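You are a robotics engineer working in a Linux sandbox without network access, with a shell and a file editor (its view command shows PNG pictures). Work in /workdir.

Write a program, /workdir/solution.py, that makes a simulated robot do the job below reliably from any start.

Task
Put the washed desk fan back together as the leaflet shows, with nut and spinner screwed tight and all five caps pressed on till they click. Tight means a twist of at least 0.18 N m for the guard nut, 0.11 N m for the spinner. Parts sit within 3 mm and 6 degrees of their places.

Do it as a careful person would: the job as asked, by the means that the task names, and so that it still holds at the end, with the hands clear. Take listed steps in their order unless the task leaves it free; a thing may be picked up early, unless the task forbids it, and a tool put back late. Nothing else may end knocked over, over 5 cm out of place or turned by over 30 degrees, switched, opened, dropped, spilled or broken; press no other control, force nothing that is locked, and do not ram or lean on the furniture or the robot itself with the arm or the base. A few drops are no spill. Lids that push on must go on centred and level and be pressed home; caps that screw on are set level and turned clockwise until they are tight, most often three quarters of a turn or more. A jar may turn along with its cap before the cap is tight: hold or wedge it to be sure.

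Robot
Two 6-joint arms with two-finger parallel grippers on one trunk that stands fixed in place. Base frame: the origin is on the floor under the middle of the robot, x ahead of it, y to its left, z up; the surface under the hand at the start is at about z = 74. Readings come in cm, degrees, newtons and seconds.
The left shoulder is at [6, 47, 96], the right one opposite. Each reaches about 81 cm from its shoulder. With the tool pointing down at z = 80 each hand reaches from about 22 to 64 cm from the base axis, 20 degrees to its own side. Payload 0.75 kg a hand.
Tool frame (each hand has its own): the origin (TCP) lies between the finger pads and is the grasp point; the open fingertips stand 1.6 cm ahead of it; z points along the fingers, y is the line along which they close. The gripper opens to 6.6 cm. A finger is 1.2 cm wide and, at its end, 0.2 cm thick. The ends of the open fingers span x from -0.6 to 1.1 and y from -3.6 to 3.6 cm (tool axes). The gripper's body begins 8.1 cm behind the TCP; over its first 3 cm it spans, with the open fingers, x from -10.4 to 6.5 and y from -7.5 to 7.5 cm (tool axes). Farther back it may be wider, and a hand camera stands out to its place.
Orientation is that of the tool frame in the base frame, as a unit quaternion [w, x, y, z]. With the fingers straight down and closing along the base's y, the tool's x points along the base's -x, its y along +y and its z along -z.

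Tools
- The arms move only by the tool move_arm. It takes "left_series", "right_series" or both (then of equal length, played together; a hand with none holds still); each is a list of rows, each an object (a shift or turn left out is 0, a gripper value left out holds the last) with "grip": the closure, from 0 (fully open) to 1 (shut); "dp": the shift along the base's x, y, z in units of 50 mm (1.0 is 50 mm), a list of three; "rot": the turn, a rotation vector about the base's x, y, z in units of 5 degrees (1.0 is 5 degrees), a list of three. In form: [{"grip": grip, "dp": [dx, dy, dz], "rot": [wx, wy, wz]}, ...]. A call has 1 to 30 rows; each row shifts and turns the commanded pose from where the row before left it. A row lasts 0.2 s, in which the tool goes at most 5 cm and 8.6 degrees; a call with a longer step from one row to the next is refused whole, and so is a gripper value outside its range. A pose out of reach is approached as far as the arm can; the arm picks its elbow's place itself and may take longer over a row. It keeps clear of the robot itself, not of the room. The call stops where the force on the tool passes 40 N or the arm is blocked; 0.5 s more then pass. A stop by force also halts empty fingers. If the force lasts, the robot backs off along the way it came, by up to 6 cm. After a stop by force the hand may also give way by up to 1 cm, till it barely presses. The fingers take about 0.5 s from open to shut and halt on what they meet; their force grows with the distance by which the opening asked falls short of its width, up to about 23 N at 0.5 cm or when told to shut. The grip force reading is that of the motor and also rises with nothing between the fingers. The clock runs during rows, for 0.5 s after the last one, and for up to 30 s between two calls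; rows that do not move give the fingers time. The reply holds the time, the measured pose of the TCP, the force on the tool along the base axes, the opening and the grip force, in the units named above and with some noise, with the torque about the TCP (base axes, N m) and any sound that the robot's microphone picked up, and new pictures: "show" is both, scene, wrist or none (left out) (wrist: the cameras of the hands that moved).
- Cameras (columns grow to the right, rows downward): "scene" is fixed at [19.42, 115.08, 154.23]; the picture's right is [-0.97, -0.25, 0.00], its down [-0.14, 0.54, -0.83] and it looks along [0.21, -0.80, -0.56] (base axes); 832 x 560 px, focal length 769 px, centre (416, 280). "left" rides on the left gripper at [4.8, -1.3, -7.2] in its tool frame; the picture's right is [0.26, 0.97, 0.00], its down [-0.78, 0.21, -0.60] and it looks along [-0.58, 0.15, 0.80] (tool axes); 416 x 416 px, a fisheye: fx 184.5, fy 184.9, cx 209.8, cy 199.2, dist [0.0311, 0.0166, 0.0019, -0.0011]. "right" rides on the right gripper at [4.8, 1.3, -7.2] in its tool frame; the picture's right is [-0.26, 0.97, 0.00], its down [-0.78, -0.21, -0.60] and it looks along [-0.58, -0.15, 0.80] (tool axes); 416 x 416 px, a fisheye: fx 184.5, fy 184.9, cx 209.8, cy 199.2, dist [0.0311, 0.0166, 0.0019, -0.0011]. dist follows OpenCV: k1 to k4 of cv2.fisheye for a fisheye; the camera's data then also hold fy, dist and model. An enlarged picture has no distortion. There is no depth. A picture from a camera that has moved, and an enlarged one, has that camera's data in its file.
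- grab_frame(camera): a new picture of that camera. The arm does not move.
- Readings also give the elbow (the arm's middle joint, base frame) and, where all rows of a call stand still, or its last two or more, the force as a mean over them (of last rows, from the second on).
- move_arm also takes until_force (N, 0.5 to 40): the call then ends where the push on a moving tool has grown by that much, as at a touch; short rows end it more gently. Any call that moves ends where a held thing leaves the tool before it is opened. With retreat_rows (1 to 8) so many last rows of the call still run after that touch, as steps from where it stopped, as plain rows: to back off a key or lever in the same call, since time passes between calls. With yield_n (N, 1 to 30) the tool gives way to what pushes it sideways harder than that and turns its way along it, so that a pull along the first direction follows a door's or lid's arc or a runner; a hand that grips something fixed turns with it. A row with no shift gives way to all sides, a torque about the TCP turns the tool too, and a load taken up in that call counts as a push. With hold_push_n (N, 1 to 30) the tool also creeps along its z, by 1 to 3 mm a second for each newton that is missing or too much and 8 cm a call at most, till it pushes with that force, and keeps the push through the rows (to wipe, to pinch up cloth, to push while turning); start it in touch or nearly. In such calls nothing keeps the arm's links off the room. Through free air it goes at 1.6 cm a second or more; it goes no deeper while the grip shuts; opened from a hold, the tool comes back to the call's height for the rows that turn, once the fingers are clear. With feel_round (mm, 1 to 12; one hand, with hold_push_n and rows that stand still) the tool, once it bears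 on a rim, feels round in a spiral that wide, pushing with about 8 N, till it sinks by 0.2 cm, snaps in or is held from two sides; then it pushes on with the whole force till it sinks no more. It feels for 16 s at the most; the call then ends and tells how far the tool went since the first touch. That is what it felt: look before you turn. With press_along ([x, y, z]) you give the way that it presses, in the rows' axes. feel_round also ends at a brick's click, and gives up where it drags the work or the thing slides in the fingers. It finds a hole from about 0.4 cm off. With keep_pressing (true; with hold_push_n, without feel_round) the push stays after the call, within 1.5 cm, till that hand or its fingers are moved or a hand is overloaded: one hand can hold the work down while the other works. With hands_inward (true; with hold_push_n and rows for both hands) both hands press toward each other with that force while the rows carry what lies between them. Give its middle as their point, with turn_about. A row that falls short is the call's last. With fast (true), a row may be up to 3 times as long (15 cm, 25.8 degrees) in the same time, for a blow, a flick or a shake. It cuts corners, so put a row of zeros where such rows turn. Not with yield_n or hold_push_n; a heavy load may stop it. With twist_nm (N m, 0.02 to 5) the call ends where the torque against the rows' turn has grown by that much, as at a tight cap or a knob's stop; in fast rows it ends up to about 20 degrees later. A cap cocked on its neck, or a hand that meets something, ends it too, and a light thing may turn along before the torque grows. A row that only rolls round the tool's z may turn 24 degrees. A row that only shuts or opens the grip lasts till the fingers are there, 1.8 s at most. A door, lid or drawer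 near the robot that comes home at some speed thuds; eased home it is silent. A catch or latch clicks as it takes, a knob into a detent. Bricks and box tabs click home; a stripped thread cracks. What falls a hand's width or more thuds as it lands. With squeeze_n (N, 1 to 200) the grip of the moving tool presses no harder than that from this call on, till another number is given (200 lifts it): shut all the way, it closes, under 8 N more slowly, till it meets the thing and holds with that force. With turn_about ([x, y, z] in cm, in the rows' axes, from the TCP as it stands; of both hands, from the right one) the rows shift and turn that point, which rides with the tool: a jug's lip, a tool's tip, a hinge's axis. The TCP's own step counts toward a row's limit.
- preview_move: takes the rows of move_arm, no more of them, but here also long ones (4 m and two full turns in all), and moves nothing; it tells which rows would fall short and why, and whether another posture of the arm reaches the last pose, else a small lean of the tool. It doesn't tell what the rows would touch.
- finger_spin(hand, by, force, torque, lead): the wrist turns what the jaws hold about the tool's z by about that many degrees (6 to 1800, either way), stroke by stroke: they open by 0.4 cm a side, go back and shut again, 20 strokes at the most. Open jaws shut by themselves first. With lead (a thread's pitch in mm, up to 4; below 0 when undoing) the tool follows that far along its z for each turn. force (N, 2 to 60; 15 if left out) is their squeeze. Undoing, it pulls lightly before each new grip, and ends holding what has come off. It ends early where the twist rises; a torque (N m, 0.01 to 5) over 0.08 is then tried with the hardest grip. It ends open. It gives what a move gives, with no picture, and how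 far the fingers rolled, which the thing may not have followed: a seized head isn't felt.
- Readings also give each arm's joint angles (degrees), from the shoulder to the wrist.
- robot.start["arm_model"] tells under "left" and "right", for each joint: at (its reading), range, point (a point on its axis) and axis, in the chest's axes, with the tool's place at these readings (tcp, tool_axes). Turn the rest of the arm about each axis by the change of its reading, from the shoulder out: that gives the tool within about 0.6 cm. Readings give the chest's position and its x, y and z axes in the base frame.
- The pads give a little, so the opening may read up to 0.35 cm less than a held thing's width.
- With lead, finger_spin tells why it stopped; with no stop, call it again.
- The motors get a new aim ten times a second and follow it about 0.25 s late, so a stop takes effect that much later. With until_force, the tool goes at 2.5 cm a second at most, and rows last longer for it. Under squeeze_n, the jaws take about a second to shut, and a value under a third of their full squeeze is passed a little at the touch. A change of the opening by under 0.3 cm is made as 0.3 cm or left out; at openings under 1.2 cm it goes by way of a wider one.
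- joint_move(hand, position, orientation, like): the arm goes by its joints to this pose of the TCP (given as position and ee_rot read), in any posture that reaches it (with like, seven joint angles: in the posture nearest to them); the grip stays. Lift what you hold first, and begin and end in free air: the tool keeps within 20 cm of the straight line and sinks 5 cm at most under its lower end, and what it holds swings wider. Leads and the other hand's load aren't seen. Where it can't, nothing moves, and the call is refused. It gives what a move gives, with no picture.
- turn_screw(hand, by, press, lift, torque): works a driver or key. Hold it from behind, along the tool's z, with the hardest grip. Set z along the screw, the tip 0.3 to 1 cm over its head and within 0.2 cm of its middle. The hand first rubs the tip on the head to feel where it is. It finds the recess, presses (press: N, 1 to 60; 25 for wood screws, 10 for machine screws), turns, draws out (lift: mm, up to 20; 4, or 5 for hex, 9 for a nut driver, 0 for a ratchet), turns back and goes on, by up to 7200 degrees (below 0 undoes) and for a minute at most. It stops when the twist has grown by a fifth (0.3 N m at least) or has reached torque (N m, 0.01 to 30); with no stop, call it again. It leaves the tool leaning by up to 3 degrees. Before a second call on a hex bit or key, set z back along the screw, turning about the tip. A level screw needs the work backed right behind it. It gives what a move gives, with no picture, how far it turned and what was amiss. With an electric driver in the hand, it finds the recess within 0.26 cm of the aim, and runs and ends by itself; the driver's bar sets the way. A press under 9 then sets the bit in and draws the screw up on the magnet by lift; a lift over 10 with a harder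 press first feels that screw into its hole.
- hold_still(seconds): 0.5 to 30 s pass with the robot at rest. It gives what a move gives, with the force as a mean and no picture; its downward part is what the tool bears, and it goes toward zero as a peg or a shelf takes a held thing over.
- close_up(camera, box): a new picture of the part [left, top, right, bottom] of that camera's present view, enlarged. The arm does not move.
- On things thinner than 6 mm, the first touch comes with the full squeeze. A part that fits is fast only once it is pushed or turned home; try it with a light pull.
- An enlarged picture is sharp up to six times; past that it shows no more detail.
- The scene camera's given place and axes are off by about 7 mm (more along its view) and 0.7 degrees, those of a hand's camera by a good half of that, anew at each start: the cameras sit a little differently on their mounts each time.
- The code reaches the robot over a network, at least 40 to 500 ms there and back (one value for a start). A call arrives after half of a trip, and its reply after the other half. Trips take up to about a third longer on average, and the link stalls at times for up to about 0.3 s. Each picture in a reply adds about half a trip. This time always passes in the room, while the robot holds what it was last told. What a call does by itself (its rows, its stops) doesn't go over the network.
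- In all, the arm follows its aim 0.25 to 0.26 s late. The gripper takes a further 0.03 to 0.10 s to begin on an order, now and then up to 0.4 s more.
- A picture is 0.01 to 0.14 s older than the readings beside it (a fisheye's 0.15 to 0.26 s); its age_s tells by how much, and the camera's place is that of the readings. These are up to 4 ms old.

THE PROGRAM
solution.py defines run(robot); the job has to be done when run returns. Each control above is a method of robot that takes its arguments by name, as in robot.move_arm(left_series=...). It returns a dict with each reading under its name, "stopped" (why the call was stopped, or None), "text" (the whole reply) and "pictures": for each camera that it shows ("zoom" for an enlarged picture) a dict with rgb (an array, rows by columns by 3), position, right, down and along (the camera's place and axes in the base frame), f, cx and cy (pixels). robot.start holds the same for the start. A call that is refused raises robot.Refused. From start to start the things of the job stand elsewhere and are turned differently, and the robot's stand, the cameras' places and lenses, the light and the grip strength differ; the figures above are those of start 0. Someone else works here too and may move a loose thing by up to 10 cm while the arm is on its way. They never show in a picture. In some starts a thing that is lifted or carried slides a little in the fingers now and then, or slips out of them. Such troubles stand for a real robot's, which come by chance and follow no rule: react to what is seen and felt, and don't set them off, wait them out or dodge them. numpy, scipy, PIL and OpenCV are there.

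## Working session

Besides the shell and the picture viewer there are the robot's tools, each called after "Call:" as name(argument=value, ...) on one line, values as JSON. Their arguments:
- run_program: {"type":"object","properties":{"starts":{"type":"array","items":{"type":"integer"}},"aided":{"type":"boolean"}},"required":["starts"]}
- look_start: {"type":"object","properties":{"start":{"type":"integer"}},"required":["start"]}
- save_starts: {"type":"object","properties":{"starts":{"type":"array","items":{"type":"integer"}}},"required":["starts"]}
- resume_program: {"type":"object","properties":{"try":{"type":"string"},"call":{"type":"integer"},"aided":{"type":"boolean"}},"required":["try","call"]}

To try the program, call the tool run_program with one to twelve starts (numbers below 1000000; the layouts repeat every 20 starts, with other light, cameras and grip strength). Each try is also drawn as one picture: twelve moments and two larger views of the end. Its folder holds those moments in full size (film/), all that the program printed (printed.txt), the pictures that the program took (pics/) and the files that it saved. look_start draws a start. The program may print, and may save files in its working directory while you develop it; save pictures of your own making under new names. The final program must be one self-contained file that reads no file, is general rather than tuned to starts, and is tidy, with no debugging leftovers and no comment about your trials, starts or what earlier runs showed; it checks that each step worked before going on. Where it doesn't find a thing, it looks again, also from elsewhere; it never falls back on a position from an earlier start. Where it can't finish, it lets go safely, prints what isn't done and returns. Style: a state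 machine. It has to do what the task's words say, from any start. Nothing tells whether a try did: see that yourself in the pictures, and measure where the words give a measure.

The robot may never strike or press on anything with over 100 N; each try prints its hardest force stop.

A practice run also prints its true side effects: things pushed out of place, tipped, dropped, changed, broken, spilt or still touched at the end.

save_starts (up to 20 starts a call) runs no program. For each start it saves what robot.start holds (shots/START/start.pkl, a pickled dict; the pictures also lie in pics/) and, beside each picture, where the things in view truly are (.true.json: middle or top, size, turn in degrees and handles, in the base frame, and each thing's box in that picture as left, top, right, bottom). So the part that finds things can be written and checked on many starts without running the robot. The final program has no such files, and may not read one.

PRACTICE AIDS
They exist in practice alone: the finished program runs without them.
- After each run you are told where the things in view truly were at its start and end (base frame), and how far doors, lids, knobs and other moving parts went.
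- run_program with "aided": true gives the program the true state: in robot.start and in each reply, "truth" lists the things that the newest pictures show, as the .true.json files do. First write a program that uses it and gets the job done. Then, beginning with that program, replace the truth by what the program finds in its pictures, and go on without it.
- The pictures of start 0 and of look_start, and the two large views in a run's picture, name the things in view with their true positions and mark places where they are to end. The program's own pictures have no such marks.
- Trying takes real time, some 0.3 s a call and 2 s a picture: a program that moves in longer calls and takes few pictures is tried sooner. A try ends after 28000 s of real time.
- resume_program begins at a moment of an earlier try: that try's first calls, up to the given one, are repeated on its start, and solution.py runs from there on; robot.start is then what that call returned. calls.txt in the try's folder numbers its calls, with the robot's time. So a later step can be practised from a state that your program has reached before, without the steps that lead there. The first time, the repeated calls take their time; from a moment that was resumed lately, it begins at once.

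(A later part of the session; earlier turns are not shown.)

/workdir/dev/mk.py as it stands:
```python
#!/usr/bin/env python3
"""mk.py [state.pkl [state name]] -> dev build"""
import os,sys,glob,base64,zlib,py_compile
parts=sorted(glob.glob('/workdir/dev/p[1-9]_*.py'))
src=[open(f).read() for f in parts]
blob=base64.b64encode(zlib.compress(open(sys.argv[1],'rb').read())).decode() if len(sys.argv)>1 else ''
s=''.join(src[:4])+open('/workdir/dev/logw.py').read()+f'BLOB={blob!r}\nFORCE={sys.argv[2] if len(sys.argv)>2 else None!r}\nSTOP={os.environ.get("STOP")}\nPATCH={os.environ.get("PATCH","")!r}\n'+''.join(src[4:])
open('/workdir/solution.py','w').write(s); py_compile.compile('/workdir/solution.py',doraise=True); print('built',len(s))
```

```bash
cd /workdir/dev && wc -l p*.py logw.py mk.py && cat p1_geom.py p2_vision.py
```

```text
  105 p1_geom.py
  319 p2_vision.py
  209 p3_arm.py
  279 p4_parts.py
  144 p5_eye.py
  198 p6_hand.py
  281 p7_job.py
   46 logw.py
    8 mk.py
 1589 total
from dataclasses import dataclass, replace
from functools import partial
from typing import Callable

import cv2
import numpy as np
from scipy import ndimage
from scipy.optimize import least_squares
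from scipy.spatial.transform import Rotation

UP = np.array([0.0, 0.0, 1.0])


# ---------------------------------------------------------------- geometry

def norm(v):
    return float(np.linalg.norm(v))


def unit(v):
    return v / np.maximum(np.linalg.norm(v, axis=-1, keepdims=True), 1e-12)


def turn(rotvec):
    """Rotation matrix of a rotation vector in radians."""
    return cv2.Rodrigues(np.asarray(rotvec, float))[0]


def rotvec(matrix):
    return Rotation.from_matrix(matrix).as_rotvec()


def turn_z(degrees):
    return turn(UP * np.radians(degrees))


def turn_between(a, b):
    """The shortest rotation that takes the unit vector a to b."""
    axis = np.cross(a, b)
    return turn(unit(axis) * np.arctan2(norm(axis), a @ b))


def angle_between(a, b):
    return float(np.degrees(np.arctan2(norm(np.cross(a, b)), a @ b)))


def heading(v):
    return float(np.degrees(np.arctan2(v[1], v[0])))


def toward(degrees):
    """Level unit vectors of the given headings."""
    a = np.radians(degrees)
    return np.stack([np.cos(a), np.sin(a), np.zeros_like(a)], -1)


def level_distance(a, b):
    return np.linalg.norm((a - b)[..., :2], axis=-1)


def wrap(degrees, period=360.0):
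    return (degrees + period / 2) % period - period / 2


class Pose:
    """A rigid placement: rotation matrix R and position p (cm)."""

    def __init__(self, R=np.eye(3), p=(0, 0, 0)):
        self.R, self.p = np.array(R, float), np.array(p, float)

    def __matmul__(self, other):
        return Pose(self.R @ other.R, self.R @ other.p + self.p)

    def __call__(self, points):
        return np.asarray(points) @ self.R.T + self.p

    def inv(self):
        return Pose(self.R.T, -self.R.T @ self.p)

    def shifted(self, by):
        return Pose(self.R, self.p + by)

    def turned(self, R, about):
        return Pose(R @ self.R, about + R @ (self.p - about))

    def levelled(self, about=(0, 0, 0)):
        """This pose, set upright about one of its own points."""
        return self.turned(turn_between(self.axis, UP), self(about))

    def squared_with(self, other):
        """This pose, turned by the quarter turns that bring it nearest to the other."""
        return self @ Pose(turn_z(90 * round(wrap(other.yaw - self.yaw) / 90)))

    @property
    def axis(self):
        return self.R[:, 2]

    @property
    def yaw(self):
        return heading(self.R[:, 0])

    @property
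    def tilt(self):
        return angle_between(self.axis, UP)


# ---------------------------------------------------------------- pictures

def brightness(rgb):
    return np.log(rgb.mean(-1) + 12)


def redness(rgb):
    return (rgb[..., 0] - rgb[..., 1]) / (rgb.mean(-1) + 12)


def blueness(rgb):
    return (rgb[..., 2] - (rgb[..., 0] + rgb[..., 1]) / 2) / (rgb.mean(-1) + 12)


def greenness(rgb):
    return (rgb[..., 1] - (0.65 * rgb[..., 0] + 0.35 * rgb[..., 2])) / (rgb.mean(-1) + 12)


def darkness(rgb):
    return -brightness(rgb)


def dullness(rgb):
    """High for what is dark and has no colour."""
    return 0.5 * darkness(rgb) - 3 * abs(greenness(rgb)) - abs(redness(rgb))


def wiriness(rgb):
    """High on thin light lines in a picture."""
    return cv2.morphologyEx(brightness(rgb), cv2.MORPH_TOPHAT, np.ones((5, 5), np.uint8))


class View:
    """One picture with its lens. Points are given in the camera's own axes."""

    def __init__(self, picture):
        self.rgb = np.asarray(picture["rgb"], np.float32)
        self.focal = np.array([picture["f"], picture.get("fy", picture["f"])])
        self.centre = np.array([picture["cx"], picture["cy"]]) - 0.5
        self.dist = picture.get("dist")
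        self.hidden = np.zeros(self.rgb.shape[:2], np.uint8)

    def bend(self, theta):
        return theta * np.polyval([*self.dist[::-1], 1], theta ** 2)

    def project(self, points):
        xy, z = points[..., :2], points[..., 2:]
        if self.dist is None:
            return self.centre + self.focal * xy / np.maximum(z, 0.05)
        r = np.maximum(np.linalg.norm(xy, axis=-1, keepdims=True), 1e-9)
        return self.centre + self.focal * xy / r * self.bend(np.minimum(np.arctan2(r, z), 1.7))

    def rays(self, pixels):
        xy = (pixels - self.centre) / self.focal
        r = np.maximum(np.linalg.norm(xy, axis=-1, keepdims=True), 1e-9)
        if self.dist is None:
            theta = np.arctan(r)
        else:
            table = np.linspace(0, 1.7, 800)
            theta = np.interp(r, self.bend(table), table)
        return np.concatenate([xy / r * np.sin(theta), np.cos(theta)], -1)

    def shows(self, pixels, margin=3):
        """Which of these pixels lie in the picture and are not behind the hand."""
        size = np.array(self.rgb.shape[1::-1])
        inside = ((pixels >= margin) & (pixels <= size - 1 - margin)).all(-1)
        if self.dist is not None:
            inside &= np.linalg.norm(pixels - self.centre, axis=-1) < 0.505 * size[0] - margin
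        at = np.clip(np.rint(pixels), 0, size - 1).astype(int)
        return inside & (self.hidden[at[..., 1], at[..., 0]] == 0)

    def hide(self, points):
        """Mark the convex body with these corners as standing in the way."""
        steps = np.linspace(0, 1, 5)[:, None, None, None]
        dense = (points[:, None] * steps + points[None] * (1 - steps)).reshape(-1, 3)
        pixels = np.clip(self.project(dense), -2e4, 2e4)
        cv2.fillConvexPoly(self.hidden, cv2.convexHull(np.rint(pixels).astype(np.int32)), 1)

    def sample(self, pixels):
        """Colours at a two-dimensional array of pixels."""
        return cv2.remap(self.rgb, pixels.astype(np.float32), None, cv2.INTER_LINEAR,
                         borderMode=cv2.BORDER_REPLICATE)


class Plan:
    """A picture laid out as seen from above, true to scale at one height."""

    CELL = 0.25
    PLACES = np.stack(np.meshgrid(np.arange(12, 82, CELL), np.arange(-62, 62, CELL), [0.0], indexing="ij"), -1)[:, :, 0]

    def __init__(self, view, camera, height):
        pixels = view.project(camera.inv()(self.PLACES + UP * height))
        self.rgb, self.seen = view.sample(pixels), view.shows(pixels)

    def mean_around(self, values, band):
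        """The mean of values in a band of radii around each cell, and how much of that band is seen."""
        n = int(band[1] / self.CELL)
        radius = np.hypot(*np.mgrid[-n:n + 1, -n:n + 1]) * self.CELL
        kernel = np.float32((radius >= band[0]) & (radius <= band[1]))
        total, seen = (cv2.filter2D(np.float32(x), -1, kernel / kernel.sum(), borderType=cv2.BORDER_CONSTANT)
                       for x in (values * self.seen, self.seen))
        return total / np.maximum(seen, 1e-3), seen

    def spots(self, cue, inner, outer):
        """Places where the cue is higher in the band inner than in outer, the clearest first."""
        values = cue(self.rgb)
        (inside, seen), (around, seen_around) = (self.mean_around(values, band) for band in (inner, outer))
        uneven = np.sqrt(np.maximum(self.mean_around(values ** 2, outer)[0] - around ** 2, 0))
        score = (inside - around - 0.7 * uneven) * (seen > 0.7) * (seen_around > 0.55)
        peak = (score == ndimage.maximum_filter(score, 2 * int(outer[1] / self.CELL))) & (score > 0.02)
        order = np.argsort(-score[peak])
        return self.PLACES[peak][order], score[peak][order]


# ---------------------------------------------------------------- outlines

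ANY, LIGHT, DARK, RED, BLUE, WIRE = range(6)


class Outline:
    """The edges of a body as seen from one eye point, in the body's axes.

    Each edge point has a direction along the edge, one that leads out of the body,
    and the look of the body against what lies beside it.
    """

    def __init__(self, eye):
        self.eye, self.pieces, self.solids = eye, [], []

    def add(self, points, along, outward, look, seen=True):
        n = len(points)
        self.pieces.append((points, np.broadcast_to(along, (n, 3)), np.broadcast_to(outward, (n, 3)),
                            np.broadcast_to(look, n), np.broadcast_to(seen, n)))

    def wall(self, points, outward, low, high, look, crease=ANY, seen=True):
        """An upright wall under a level top: its foot shows where it faces the eye."""
        facing = (outward * unit(self.eye - points)).sum(-1) > 0
        along = np.cross(UP, outward)
        self.add(points + UP * low, along, outward, look, facing & seen)
        self.add(points + UP * high, along, outward, np.where(facing, crease, look), seen)

    def round_wall(self, radius, low, high, look, n, at=(0, 0, 0), hole=False, **options):
        out = toward(np.arange(n) * 360 / n)
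        self.wall(out * radius + at, -out if hole else out, low, high, look, **options)

    def flat_wall(self, a, b, low, high, look, n, **options):
        """A straight wall from a to b, with the body on its left."""
        self.wall(np.linspace(a, b, n + 2)[1:-1], np.cross(unit(b - a), UP), low, high, look, **options)

    def circle(self, radius, z, look, n, at=(0, 0, 0)):
        out = toward(np.arange(n) * 360 / n)
        self.add(out * radius + at + UP * z, np.cross(UP, out), out, look)

    def flanks(self, radius, low, high, look, n, at=(0, 0, 0)):
        """The two sides of an upright cylinder."""
        to_eye = self.eye - at
        reach = norm(to_eye[:2])
        half = np.degrees(np.arccos(min(radius / max(reach, 1e-6), 1.0)))
        for out in toward(heading(to_eye) + np.array([half, -half])):
            heights = np.linspace(low, high, n + 2)[1:-1, None]
            self.add(out * radius + at + UP * heights, UP, out, look, reach > radius + 0.3)

    def cylinder(self, radius, low, high, look, n, at=(0, 0, 0), **options):
        self.round_wall(radius, low, high, look, n, at, **options)
        self.flanks(radius, low, high, look, max(3, int(n * (high - low) / radius / 8)), at)
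        self.solid(radius, low, high, at)

    def wire(self, a, b, n):
        self.add(np.linspace(a, b, n + 2)[1:-1], unit(b - a), unit(np.cross(UP, b)), WIRE)

    def solid(self, radius, low, high, at=(0, 0, 0)):
        """An upright cylinder that hides the edges behind it."""
        self.solids.append((np.asarray(at, float), radius - 0.02, low + 0.02, high - 0.02))

    def include(self, outline, height):
        """Add another body that stands at this height."""
        lift = UP * height
        other = outline(self.eye - lift)
        self.pieces += [(points + lift, *rest) for points, *rest in other.pieces]
        self.solids += [(at + lift, *rest) for at, *rest in other.solids]

    def edges(self):
        points, along, outward, look, seen = (np.concatenate(x) for x in zip(*self.pieces))
        for at, *size in self.solids:
            seen = seen & ~behind_cylinder(points - at, self.eye - at, *size)
        return points, along, outward, look, seen


def behind_cylinder(points, eye, radius, low, high):
    """Which points an upright cylinder about the origin hides from the eye."""
    ray = eye - points
    rise = np.where(abs(ray[:, 2]) < 1e-6, 1e-6, ray[:, 2])
    first, last = np.clip(np.sort((np.array([[low], [high]]) - points[:, 2]) / rise, 0), 0, 1)
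    nearest = -(points[:, :2] * ray[:, :2]).sum(1) / ((ray[:, :2] ** 2).sum(1) + 1e-9)
    passing = points[:, :2] + np.clip(nearest, first, last)[:, None] * ray[:, :2]
    return (last > first) & (np.hypot(*passing.T) < radius)


# ---------------------------------------------------------------- fitting outlines to pictures

class EdgeScan:
    """Colour profiles across the outline of a body, laid over one picture."""

    STEP = 0.5

    def __init__(self, view, edges, pose, reach):
        points, along, outward, look, seen = edges
        pixels = view.project(pose(points))
        self.index = np.flatnonzero(seen & view.shows(pixels))
        points, along, outward, self.look, self.pixels = (
            x[self.index] for x in (points, along, outward, look, pixels))

        def slope(direction):
            return (view.project(pose(points + 1e-3 * direction)) - self.pixels) * 1e3

        tangent = unit(slope(along))
        normal = tangent[:, ::-1] * [1, -1]
        self.normal = normal * np.where((normal * slope(outward)).sum(1) < 0, -1, 1)[:, None]
        by_shift = np.stack([(slope(axis) * self.normal).sum(1) for axis in np.eye(3)], 1)
        self.jacobian = np.hstack([by_shift, np.cross(points, by_shift)])
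        half = int(np.ceil((reach + 4) / self.STEP))
        self.offsets = np.arange(-half, half + 1) * self.STEP
        self.strength = np.zeros((len(points), len(self.offsets)))
        if len(points):
            line = self.pixels[:, None] + self.offsets[:, None] * self.normal[:, None]
            self.strength = self.respond(sum(view.sample(line + s * tangent[:, None]) for s in (-1.2, 0, 1.2)) / 3)

    def respond(self, colours):
        """How strongly each place of each profile looks like the edge sought there."""
        smooth = ndimage.gaussian_filter1d(colours, 1.4, axis=1)
        change = np.linalg.norm(np.gradient(smooth, axis=1), axis=-1) / self.STEP
        inner, outer = np.roll(smooth, 3, 1), np.roll(smooth, -3, 1)
        fits = np.ones_like(change)
        for look, measure, full in ((LIGHT, brightness, 0.03), (DARK, brightness, -0.08),
                                    (RED, redness, 0.25), (BLUE, blueness, 0.12)):
            rows = self.look == look
            fits[rows] = np.clip((measure(inner[rows]) - measure(outer[rows])) / full, 0, 1)
        strength = change * fits
        rows = self.look == WIRE
        grey = ndimage.gaussian_filter1d(smooth[rows].mean(-1), 1.5, axis=1)
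        strength[rows] = np.maximum(grey - (np.roll(grey, 6, 1) + np.roll(grey, -6, 1)) / 2, 0)
        strength[:, :6] = strength[:, -6:] = 0
        return strength

    def votes(self, moves, blur):
        """The edge strength that the outline would lie on after each of these small moves."""
        width = blur / self.STEP
        clear = np.minimum(ndimage.gaussian_filter1d(self.peaks()[1], width, axis=1) * width * 2.5, 1)
        at = np.rint((moves @ self.jacobian.T - self.offsets[0]) / self.STEP).astype(int)
        return clear[np.arange(len(clear)), np.clip(at, 0, len(self.offsets) - 1)].sum(1)

    def peaks(self):
        s = self.strength
        before, after = np.roll(s, 1, 1), np.roll(s, -1, 1)
        quality = np.where((s > before) & (s >= after) & (s > 2.5), s * s / (s * s + 50), 0)
        place = self.offsets + self.STEP * 0.5 * (after - before) / np.maximum(2 * s - before - after, 1e-6)
        return np.where(quality > 0, place, 0), quality

    def nearest(self, spread):
        """Offset and quality of the best edge near each point."""
        place, quality = self.peaks()
        best = (np.arange(len(place)), (quality * np.exp(-0.5 * (place / spread) ** 2)).argmax(1))
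        return place[best], quality[best]


class Fit:
    """The pose of a body in the camera's axes, found by laying its outline on the pictures.

    slack is how far the guess may be off: cm along and degrees about the body's axes.
    share is the part of the outline in view that lies on an edge.
    """

    def __init__(self, views, outline, guess, slack):
        self.views, self.pose = views, guess
        slack = np.r_[slack[:3], np.radians(slack[3:])] + 1e-5
        self.edges = outline(guess.inv().p).edges()
        self.distance = norm(guess(self.edges[0].mean(0)))
        self.grain = max(0.022 * views[-1].focal[0] / self.distance, 1.0)
        for scale in (1.0, 0.35):
            self.search(slack * scale)
        for spreads in ((3.0, 2.0, 1.4), (1.0, 0.8, 0.8)):
            self.edges = outline(self.pose.inv().p).edges()
            for spread in spreads:
                self.refine(guess, slack, spread * self.grain)

    def move(self, step):
        self.pose = self.pose @ Pose(turn(step[3:]), step[:3])

    def search(self, slack):
        """Try many moves, and then ever finer ones around the best of them."""
        random = np.random.default_rng(0)
        reaches = [np.clip(3 * slack[:3].max() * view.focal[0] / self.distance, 5, 80) for view in self.views]
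        scans = [EdgeScan(view, self.edges, self.pose, reach) for view, reach in zip(self.views, reaches)]
        best = np.zeros((30, 6))
        for scale in (1.0, 0.4, 0.15):
            moves = np.vstack([best, np.repeat(best, 30, 0) + random.normal(size=(900, 6)) * slack * scale])
            votes = sum(scan.votes(moves, max(scale * reach / 12, 0.7)) for scan, reach in zip(scans, reaches))
            best = moves[np.argsort(-votes * np.exp(-0.01 * ((moves / slack) ** 2).sum(1)))[:30]]
        self.move(best[0])

    def refine(self, guess, slack, spread):
        scans = [EdgeScan(view, self.edges, self.pose, 3 * spread) for view in self.views]
        offset, quality = (np.concatenate(x) for x in zip(*(scan.nearest(spread) for scan in scans)))
        jacobian = np.vstack([scan.jacobian for scan in scans])
        back = self.pose.inv() @ guess
        prior = np.diag(slack ** -2.0)
        step = np.zeros(6)
        for _ in range(4):
            weight = quality / (1 + ((offset - jacobian @ step) / spread) ** 2) ** 2
            information = jacobian.T @ (jacobian * weight[:, None]) + prior
            step = np.linalg.solve(information, jacobian.T @ (weight * offset) + prior @ np.r_[back.p, rotvec(back.R)])
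        self.move(step)
        on_edge = np.minimum(2.5 * quality, 1) * (abs(offset - jacobian @ step) < self.grain)
        self.count = len(offset)
        self.share = float(on_edge.sum() / max(self.count, 1))
        doubt = np.sqrt(np.diag(np.linalg.inv(information)))
        self.doubt = np.r_[doubt[:3], np.degrees(doubt[3:])]
```

```bash
cd /workdir/dev && cat p3_arm.py p4_parts.py
```

```text
# ---------------------------------------------------------------- arms

JOINTS = [0, 1, 3, 4, 5, 6]


class Trouble(Exception):
    """A step did not go as planned."""


def quaternion_pose(position, wxyz):
    return Pose(Rotation.from_quat(np.roll(wxyz, -1)).as_matrix(), position)


def camera_pose(picture):
    axes = np.array([picture["right"], picture["down"], picture["along"]]).T
    return Pose(Rotation.from_matrix(axes).as_matrix(), picture["position"])


class Chain:
    """The joints of one arm. Angles are in degrees."""

    def __init__(self, model, chest):
        self.rest = np.array(model["at"])[JOINTS]
        self.limits = np.array(model["range"])[JOINTS].T
        self.points = chest(np.array(model["point"])[JOINTS])
        self.axes = unit(np.array(model["axis"])[JOINTS] @ chest.R.T)
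        self.tool = chest @ Pose(Rotation.from_matrix(np.array(model["tool_axes"]).T).as_matrix(), model["tcp"])
        self.shoulder = self.points[1]
        self.hand_length = norm(self.tool.p - self.points[4])

    def links(self, q):
        """The tool's pose, and how it shifts (cm) and turns (degrees) for a degree of each joint."""
        link, axes, points = Pose(), [], []
        for axis, point, angle in zip(self.axes, self.points, np.radians(q - self.rest)):
            axes.append(link.R @ axis)
            points.append(link(point))
            link = link @ Pose().turned(turn(axis * angle), point)
        tool = link @ self.tool
        return tool, np.vstack([np.radians(np.cross(axes, tool.p - points)).T, np.transpose(axes)])

    def pose(self, q):
        return self.links(q)[0]

    def solve(self, goal, start):
        """The angles near start that bring the tool to goal; a straight wrist is not rolled far for it."""
        q, weight, stay = np.array(start, float), np.array([1, 1, 1, 0.3, 0.3, 0.3]), 1e-4
        for _ in range(60):
            tool, jacobian = self.links(q)
            error = weight * np.r_[goal.p - tool.p, np.degrees(rotvec(goal.R @ tool.R.T))]
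            jacobian = jacobian * weight[:, None]
            pull = np.array([0, 0, 0, stay, 0, 0])
            step = np.linalg.solve(jacobian.T @ jacobian + np.diag(pull + 1e-4), jacobian.T @ error - pull * q)
            q = np.clip(q + step / max(1, abs(step).max() / 15), *self.limits)
            if abs(step).max() < 1e-3:
                break
        return q

    def posture(self, goal):
        """The angles for goal with the elbow up and the forearm rolled least."""
        swing = wrap(heading(self.to_wrist(goal)) - heading(self.to_wrist(self.tool)))
        return self.solve(goal, [self.rest[0] + self.axes[0, 2] * swing, 30, 80, 0, 60, 0])

    def to_wrist(self, goal):
        return goal.p - self.hand_length * goal.axis - self.shoulder

    def stretch(self, goal):
        """How far from the shoulder the wrist is with the tool at goal."""
        return norm(self.to_wrist(goal))


class Link:
    """The line to the robot, with its newest readings."""

    def __init__(self, robot):
        self.robot, self.readings = robot, dict(robot.start)

    def call(self, control, **arguments):
        try:
            reply = getattr(self.robot, control)(**arguments)
        except self.robot.Refused as refusal:
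            raise Trouble(f"{control} was refused: {refusal}") from refusal
        self.readings.update(reply)
        return reply


class Arm:
    """One arm, steered by its true pose.

    The true joint angles are the readings plus offset. Each joint stops short of its command by a
    dead band and sags under its load; commands lead by as much, and both are learnt while moving.
    """

    GIVE = np.array([0.9, 0.22, 0.22, 1.0, 0.55, 2.0])

    def __init__(self, link, side):
        self.link, self.side = link, side
        start = link.readings
        self.chain = Chain(start["arm_model"][side], Pose(np.transpose(start["chest axes"]), start["chest position"]))
        self.aim = self.read_pose()
        self.mount = self.chain.pose(self.q).inv() @ camera_pose(start["pictures"][side])
        self.offset = np.zeros(6)
        self.sag = np.array([0, 0.4, 0.5, 0, 0, 0])
        self.band = np.array([0.13, 0.81, 0.38, 0.17, 0.15, 0.12])

    def reading(self, name):
        return self.link.readings[f"{self.side}_{name}"]

    def read_pose(self):
        return quaternion_pose(self.reading("position"), self.reading("ee_rot"))

    @property
    def q(self):
        """The joint readings, sharpened by the finer reading of the position."""
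        q = np.array(self.reading("joint angles"))[JOINTS]
        tool, jacobian = self.chain.links(q)
        shift = jacobian[:3]
        return q + shift.T @ np.linalg.solve(shift @ shift.T + 0.02 * np.eye(3), self.reading("position") - tool.p)

    @property
    def tool(self):
        return self.chain.pose(self.q + self.offset)

    @property
    def camera(self):
        return self.tool @ self.mount

    @property
    def opening(self):
        return self.reading("opening")

    def command(self, q, sense, load):
        """The pose to ask for, so that joints moving in this sense come to rest at q."""
        jacobian = self.chain.links(q)[1]
        lever = np.array([0, -np.degrees(jacobian[2, 1]) / 50 - 1.05, 0, 0, 0, 0])
        torque = np.degrees(jacobian[:3].T @ load) / 100
        return self.chain.pose(q - self.sag - 1.4 * lever + sense * (self.band + 0.7 * lever) + self.GIVE * torque)

    def send(self, aims, grip=None, **options):
        """Play these commanded poses, one row each unless they lie too far apart."""
        rows, last = [], self.aim
        for aim in aims:
            shift, spin = (aim.p - last.p) / 5, np.degrees(rotvec(aim.R @ last.R.T)) / 5
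            n = int(max(norm(shift) / 0.98, norm(spin) / 1.7)) + 1
            rows += [{"dp": (shift / n).tolist(), "rot": (spin / n).tolist()} for _ in range(n)]
            last = aim
        if grip is not None:
            rows[0]["grip"] = grip
        for first in range(0, len(rows), 30):
            reply = self.link.call("move_arm", **{f"{self.side}_series": rows[first:first + 30]}, **options)
            if reply["stopped"]:
                self.aim = self.read_pose()
                return reply
        self.aim = last
        return reply

    def follow(self, path, free=True, load=np.zeros(3), relax=True, **options):
        """Move the joint readings along path. In free air, learn from where they come to rest."""
        steps = np.diff([self.q, *path], axis=0)
        senses = np.clip(steps * len(path) / 0.06, -1, 1)
        aims = [self.command(self.q, 0.8 * senses[0], load)]
        aims += [self.command(q, sense, load) for q, sense in zip(path, senses)]
        if relax:
            aims += [aims[-1], aims[-1], self.command(path[-1], 0.3 * senses[-1], load)]
        reply = self.send(aims, **options)
        if free and not reply["stopped"]:
            miss = np.clip(self.q - path[-1], -1, 1) * abs(senses[-1])
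            self.sag = self.sag + 0.4 * miss
            self.band = np.clip(self.band - 0.1 * miss * senses[-1], 0.05, 1.2)
        return reply

    def line(self, goal, step=1.0):
        """Joint readings along the straight way to goal."""
        start, q = self.tool, self.q + self.offset
        shift, spin = goal.p - start.p, rotvec(goal.R @ start.R.T)
        n = int(max(norm(shift), norm(spin) * 25) / step) + 1
        path = []
        for share in np.arange(1, n + 1) / n:
            q = self.chain.solve(Pose(turn(spin * share) @ start.R, start.p + shift * share), q)
            path.append(q - self.offset)
        return path

    def glide(self, goal, step=1.0, **options):
        """Go straight to goal."""
        self.check(self.follow(self.line(goal, step), **options))

    def travel(self, goal, pace=4.0, **options):
        """Go to goal by the shortest way of the joints, easing in and out."""
        start, end = self.q, self.chain.posture(goal) - self.offset
        n = int(max(abs(end - start) * [1.6, 1.6, 1, 1, 1, 1]) / pace) + 2
        shares = np.sin(np.arange(1, n + 1) / n * np.pi / 2) ** 2
        self.check(self.follow(start + shares[:, None] * (end - start), **options))

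    def check(self, reply):
        if reply["stopped"]:
            raise Trouble(f"the {self.side} arm {reply['stopped']}")

    def synchronise(self):
        """Give the arm a commanded pose that is known."""
        aim = self.read_pose().shifted(UP)
        self.link.call("joint_move", hand=self.side, position=aim.p.tolist(), orientation=self.reading("ee_rot"),
                       like=self.reading("joint angles"))
        self.aim = aim


def hand_axes(azimuth, lean):
    """The hand pointing down and leaning toward azimuth, with its jaws closing level."""
    return turn_z(azimuth) @ turn(np.radians([0, -lean, 0])) @ np.diag([-1.0, 1, -1])



# ---------------------------------------------------------------- the hand and the fan's parts
# Lengths are in cm. A part's origin is the middle of its underside.

TABLE, TRAY_FLOOR = 74.0, 0.36
PINS = toward(45.0 + 90 * np.arange(4)) * 9.8
SPOKES = toward(np.arange(28) * 360 / 28)


def box(xs, ys, zs):
    return np.array([[x, y, z] for x in xs for y in ys for z in zs], float)


def hand_pieces(opening):
    """Convex pieces of the hand in the tool's axes, the two fingers first."""
    h = opening / 2
    blade = np.vstack([box((-0.14, 0.82), (h, h + 0.26), [1.6]), box((-2.3, 2.1), (h, h + 2.8), [-4.5])])
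    carriage = box((-2.8, 2.8), (h, h + 2.8), (-4.5, -8))
    mirror = np.array([1, -1, 1])
    return [blade, blade * mirror, carriage, carriage * mirror, box((-2.9, 2.9), (-7.5, 7.5), (-8, -11)),
            box((-11.5, -2.9), (-3, 3), (-10, -14.5))]


def fingers_outline(opening, eye):
    o, h = Outline(eye), opening / 2
    for side in (np.array([1, 1, 1]), np.array([1, -1, 1])):
        for a, b, outward, n in (((0.82, h + 0.26, 1.6), (1.435, h + 1.52, -1.4), (0, 1, 1), 14),
                                 ((0.82, h, 1.6), (-0.14, h, 1.6), (0, 0, 1), 8),
                                 ((-0.14, h, 1.6), (-1.2, h + 0.29, -1.4), (-1, -1, 0), 14)):
            o.add(np.linspace(a, b, n + 2)[1:-1] * side, unit(np.subtract(b, a)) * side, outward * side, DARK)
    return o


def add_square(o, half, low, high, look, n, hole=False):
    corners = toward(45.0 + (-90 if hole else 90) * np.arange(5)) * half * np.sqrt(2)
    for a, b in zip(corners, corners[1:]):
        o.flat_wall(a, b, low, high, look, n)


def shaft_outline(eye, low=12.1):
    o = Outline(eye)
    o.flanks(0.4, low, 15.85, ANY, 20)
    o.solid(0.4, low, 16)
    o.circle(0.4, 15.85, ANY, 16)
    o.circle(0.29, 16, ANY, 16)
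    return o


def neck_outline(eye):
    o = shaft_outline(eye)
    o.cylinder(1.445, 10.2, 11.55, ANY, 40)
    o.circle(0.7, 12.1, LIGHT, 20)
    return o


def motor_outline(eye):
    o = neck_outline(eye)
    o.round_wall(7.2, 0.1, 0.85, ANY, 60)
    o.cylinder(3.59, 6.5, 9.87, ANY, 60)
    add_square(o, 1.69, 10.0, 10.2, DARK, 16)
    return o


def rim_outline(eye):
    """The ring of the rear guard with its four pins."""
    o = Outline(eye)
    o.round_wall(8.9, 3.2, 3.6, LIGHT, 112, seen=abs(wrap(np.arange(112) * 360 / 112 - 45, 90)) > 8)
    o.round_wall(8.3, 3.2, 3.6, LIGHT, 112, hole=True)
    for pin in PINS:
        out = unit(pin)
        across = np.cross(UP, out) * 0.87
        tab = [out * 9 - across, out * 10.68 - across, out * 10.68 + across, out * 9 + across]
        for a, b in zip(tab, tab[1:]):
            o.flat_wall(a, b, 3.2, 3.6, LIGHT, 6)
        o.cylinder(0.3, 3.6, 4.86, ANY, 10, at=pin)
    return o


def rear_guard_outline(eye):
    o = rim_outline(eye)
    o.round_wall(3.6, 0, 0.35, LIGHT, 64)
    add_square(o, 1.78, 0, 0.35, LIGHT, 12, hole=True)
    for out in SPOKES:
        knee = out * 7.21 + UP * 0.76
        o.wire(out * 3.6 + UP * 0.28, knee, 3)
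        o.wire(knee, out * 8.59 + UP * 3.46, 2)
    return o


def hub_outline(eye):
    """The middle of the front guard."""
    o = Outline(eye)
    o.cylinder(2.4, 3.4, 3.7, LIGHT, 56)
    o.cylinder(1.6, 3.7, 4.58, ANY, 40)
    return o


def front_guard_outline(eye):
    o = hub_outline(eye)
    o.round_wall(8.9, 0, 0.4, LIGHT, 112, seen=abs(wrap(np.arange(112) * 360 / 112 - 45, 90)) > 6)
    o.round_wall(8.3, 0, 0.4, LIGHT, 112, hole=True)
    for pin in PINS:
        o.round_wall(0.9, 0, 0.4, LIGHT, 20, at=pin, seen=abs(wrap(np.arange(20) * 18 - heading(pin))) < 130)
        o.round_wall(0.385, 0, 0.4, LIGHT, 10, at=pin, hole=True)
    for out in SPOKES:
        knee = out * 7.39 + UP * 2.75
        o.wire(out * 2.4 + UP * 3.59, knee, 4)
        o.wire(knee, out * 8.7 + UP * 0.38, 2)
    return o


def pin_outline(eye):
    """What stands out of an eyelet."""
    o = Outline(eye)
    o.flanks(0.3, 14.0, 14.86, ANY, 16)
    o.solid(0.3, 14.0, 14.9)
    o.circle(0.3, 14.86, ANY, 20)
    o.circle(0.2, 15.0, ANY, 16)
    return o


def nut_outline(eye):
    o = Outline(eye)
    o.round_wall(2.57, 0, 1.36, ANY, 90)
    o.flanks(2.57, 0, 1.36, ANY, 5)
    o.circle(1.48, 1.36, ANY, 60)
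    return o


def rotor_outline(eye):
    o = Outline(eye)
    o.cylinder(1.7, 0, 2.65, ANY, 60)
    o.circle(1.5, 2.8, ANY, 50)
    o.circle(0.43, 2.8, DARK, 30)
    return o


def spinner_outline(eye):
    o = Outline(eye)
    o.cylinder(1.4, 0, 1.5, ANY, 80)
    return o


def locking_cap_outline(eye):
    o = Outline(eye)
    o.cylinder(0.85, 0, 1.33, RED, 60)
    o.circle(0.65, 1.5, ANY, 40)
    return o


def centre_cap_outline(eye):
    o = Outline(eye)
    o.cylinder(2.1, 0, 1.2, BLUE, 90)
    o.circle(1.92, 1.38, ANY, 60)
    return o


def stack(*bodies):
    """The outline of bodies above one another, each given by its outline and its height."""
    def outline(eye):
        o = Outline(eye)
        for body in bodies:
            o.include(*body)
        return o
    return outline


def columns(*sizes, at=((0, 0),)):
    """Upright columns (x, y, top, radius) of these sizes (top, radius) at these places."""
    return [[*place[:2], *size] for place in at for size in sizes]


def grasp_pose(point, azimuth, lean):
    """The hand with its pads across the upright line through point, and its lowest corner at that height."""
    axes = hand_axes(azimuth, lean)
    on_line, lowest = axes @ [0.33 + 0.012 * lean, 0, 1.6], axes @ [0.82, 0, 1.6]
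    return Pose(axes, point - [on_line[0], on_line[1], lowest[2]])


def middle_grasps(height, azimuths=(0,)):
    return [grasp_pose(UP * height, azimuth, lean) for azimuth in azimuths for lean in range(6, 51, 4)]


def rim_grasps():
    """Grasps on the rear guard's ring, between two spokes and away from the pins."""
    angles = (np.arange(-2, 2) + 0.5) * 360 / 28
    return [grasp_pose(toward(angle) * 8.6 + UP * 2.7, angle - 90, 0) for angle in angles]


@dataclass
class Sign:
    """How a part stands out from above: at the height level, cue is higher by clear in the band inner than in outer."""
    cue: Callable
    level: float
    inner: tuple
    outer: tuple
    clear: float


@dataclass(eq=False)
class Part:
    """A kind of part. Its grasps are poses of the hand in its axes, where it is as wide as width.

    A round part looks alike in every turn. Any other does so after a quarter turn, and has its key at that radius.
    """
    name: str
    outline: Callable
    sign: Sign
    columns: list
    width: float
    grasps: list
    key: float = 0.0
    floor: float = TABLE + TRAY_FLOOR

    @property
    def hull(self):
        rim = toward(np.arange(12) * 30.0) * 1.04 * max(np.hypot(x, y) + radius for x, y, _, radius in self.columns)
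        return np.vstack([rim, rim + UP * self.height])

    @property
    def height(self):
        return max(column[2] for column in self.columns)


REAR_GUARD = Part("rear guard", rear_guard_outline, Sign(wiriness, 3.0, (0, 9.2), (10, 12), 0.02),
                  columns((5, 10.5)), 0.6, rim_grasps(), key=2.0)
NUT = Part("guard nut", nut_outline, Sign(dullness, 1.0, (1.6, 2.5), (3.2, 4.0), 0.25),
           columns((1.4, 2.6)), 5.2, middle_grasps(0.3))
ROTOR = Part("rotor", rotor_outline, Sign(blueness, 1.2, (0, 7.0), (7.0, 9.0), 0.2),
             columns((2.8, 7.0)), 3.4, middle_grasps(2.1))
SPINNER = Part("spinner", spinner_outline, Sign(brightness, 0.9, (0, 1.4), (2.0, 2.8), 0.15),
               columns((1.6, 1.4)), 2.8, middle_grasps(0.4))
FRONT_GUARD = Part("front guard", front_guard_outline, Sign(wiriness, 0.8, (0, 9.2), (10, 12), 0.02),
                   columns((4.7, 10.5)), 3.2, middle_grasps(3.9, range(0, 90, 10)), key=9.8)
LOCKING_CAP = Part("locking cap", locking_cap_outline, Sign(redness, 0.8, (0, 0.9), (1.5, 2.3), 0.4),
                   columns((1.5, 0.85)), 1.7, middle_grasps(0.6))
CENTRE_CAP = Part("centre cap", centre_cap_outline, Sign(blueness, 0.8, (0, 2.1), (2.6, 3.6), 0.3),
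                  columns((1.4, 2.1)), 4.2, middle_grasps(0.45))

# The fan as it grows.
MOTOR = Part("fan", motor_outline, Sign(darkness, 10.5, (0, 1.7), (2.6, 3.5), 0.3),
             columns((2.2, 7.2), (10, 4.6), (11.6, 1.5), (16, 0.4)), 2.9, middle_grasps(10.5, range(0, 90, 10)),
             key=2.0, floor=TABLE)
OPEN_FAN = replace(MOTOR, outline=stack((rim_outline, 10)),
                   columns=MOTOR.columns + columns((13.6, 0.8), at=8.4 * SPOKES) + columns((15, 0.5), at=PINS))
BLADED_FAN = replace(OPEN_FAN, sign=replace(ROTOR.sign, level=13.3, clear=0.1),
                     columns=OPEN_FAN.columns + columns((14.3, 7.0)))
SHUT_FAN = replace(BLADED_FAN, outline=stack((front_guard_outline, 13.6)),
                   columns=columns((14, 8.9), (14.7, 8.4), (15.3, 8.1), (15.9, 7.8), (16.5, 7.5), (16.9, 5.5),
                                   (17.3, 2.4), (18.3, 1.6)) + columns((15.5, 0.5), (14, 0.9), at=PINS))


@dataclass
class Step:
    """One picture of the leaflet: part goes onto the fan, where guide is the outline of what takes it.

    Its underside meets the guide at the height entry, drops to rest, and is then screwed or pressed down to seat.
    """
    part: Part
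    fan: Part
    guide: Callable
    entry: float
    rest: float
    seat: float
    fastening: str = ""
    twist: float = 0.0
    pin: tuple = (0, 0, 0)


STEPS = [
    Step(REAR_GUARD, MOTOR, motor_outline, 10.3, 10.0, 10.0),
    Step(NUT, OPEN_FAN, neck_outline, 11.55, 11.15, 10.35, "screw", twist=0.18),
    Step(ROTOR, OPEN_FAN, stack((shaft_outline, 0), (nut_outline, 10.35)), 16.0, 12.15, 12.15),
    Step(SPINNER, BLADED_FAN, stack((shaft_outline, 0), (rotor_outline, 12.15)), 16.0, 15.6, 14.95, "screw", twist=0.11),
    Step(FRONT_GUARD, BLADED_FAN, OPEN_FAN.outline, 15.0, 13.6, 13.6),
    *(Step(LOCKING_CAP, SHUT_FAN, pin_outline, 15.0, 14.5, 14.0, "press", pin=pin) for pin in PINS),
    Step(CENTRE_CAP, SHUT_FAN, stack((hub_outline, 13.6)), 18.3, 17.9, 17.3, "press"),
]
```

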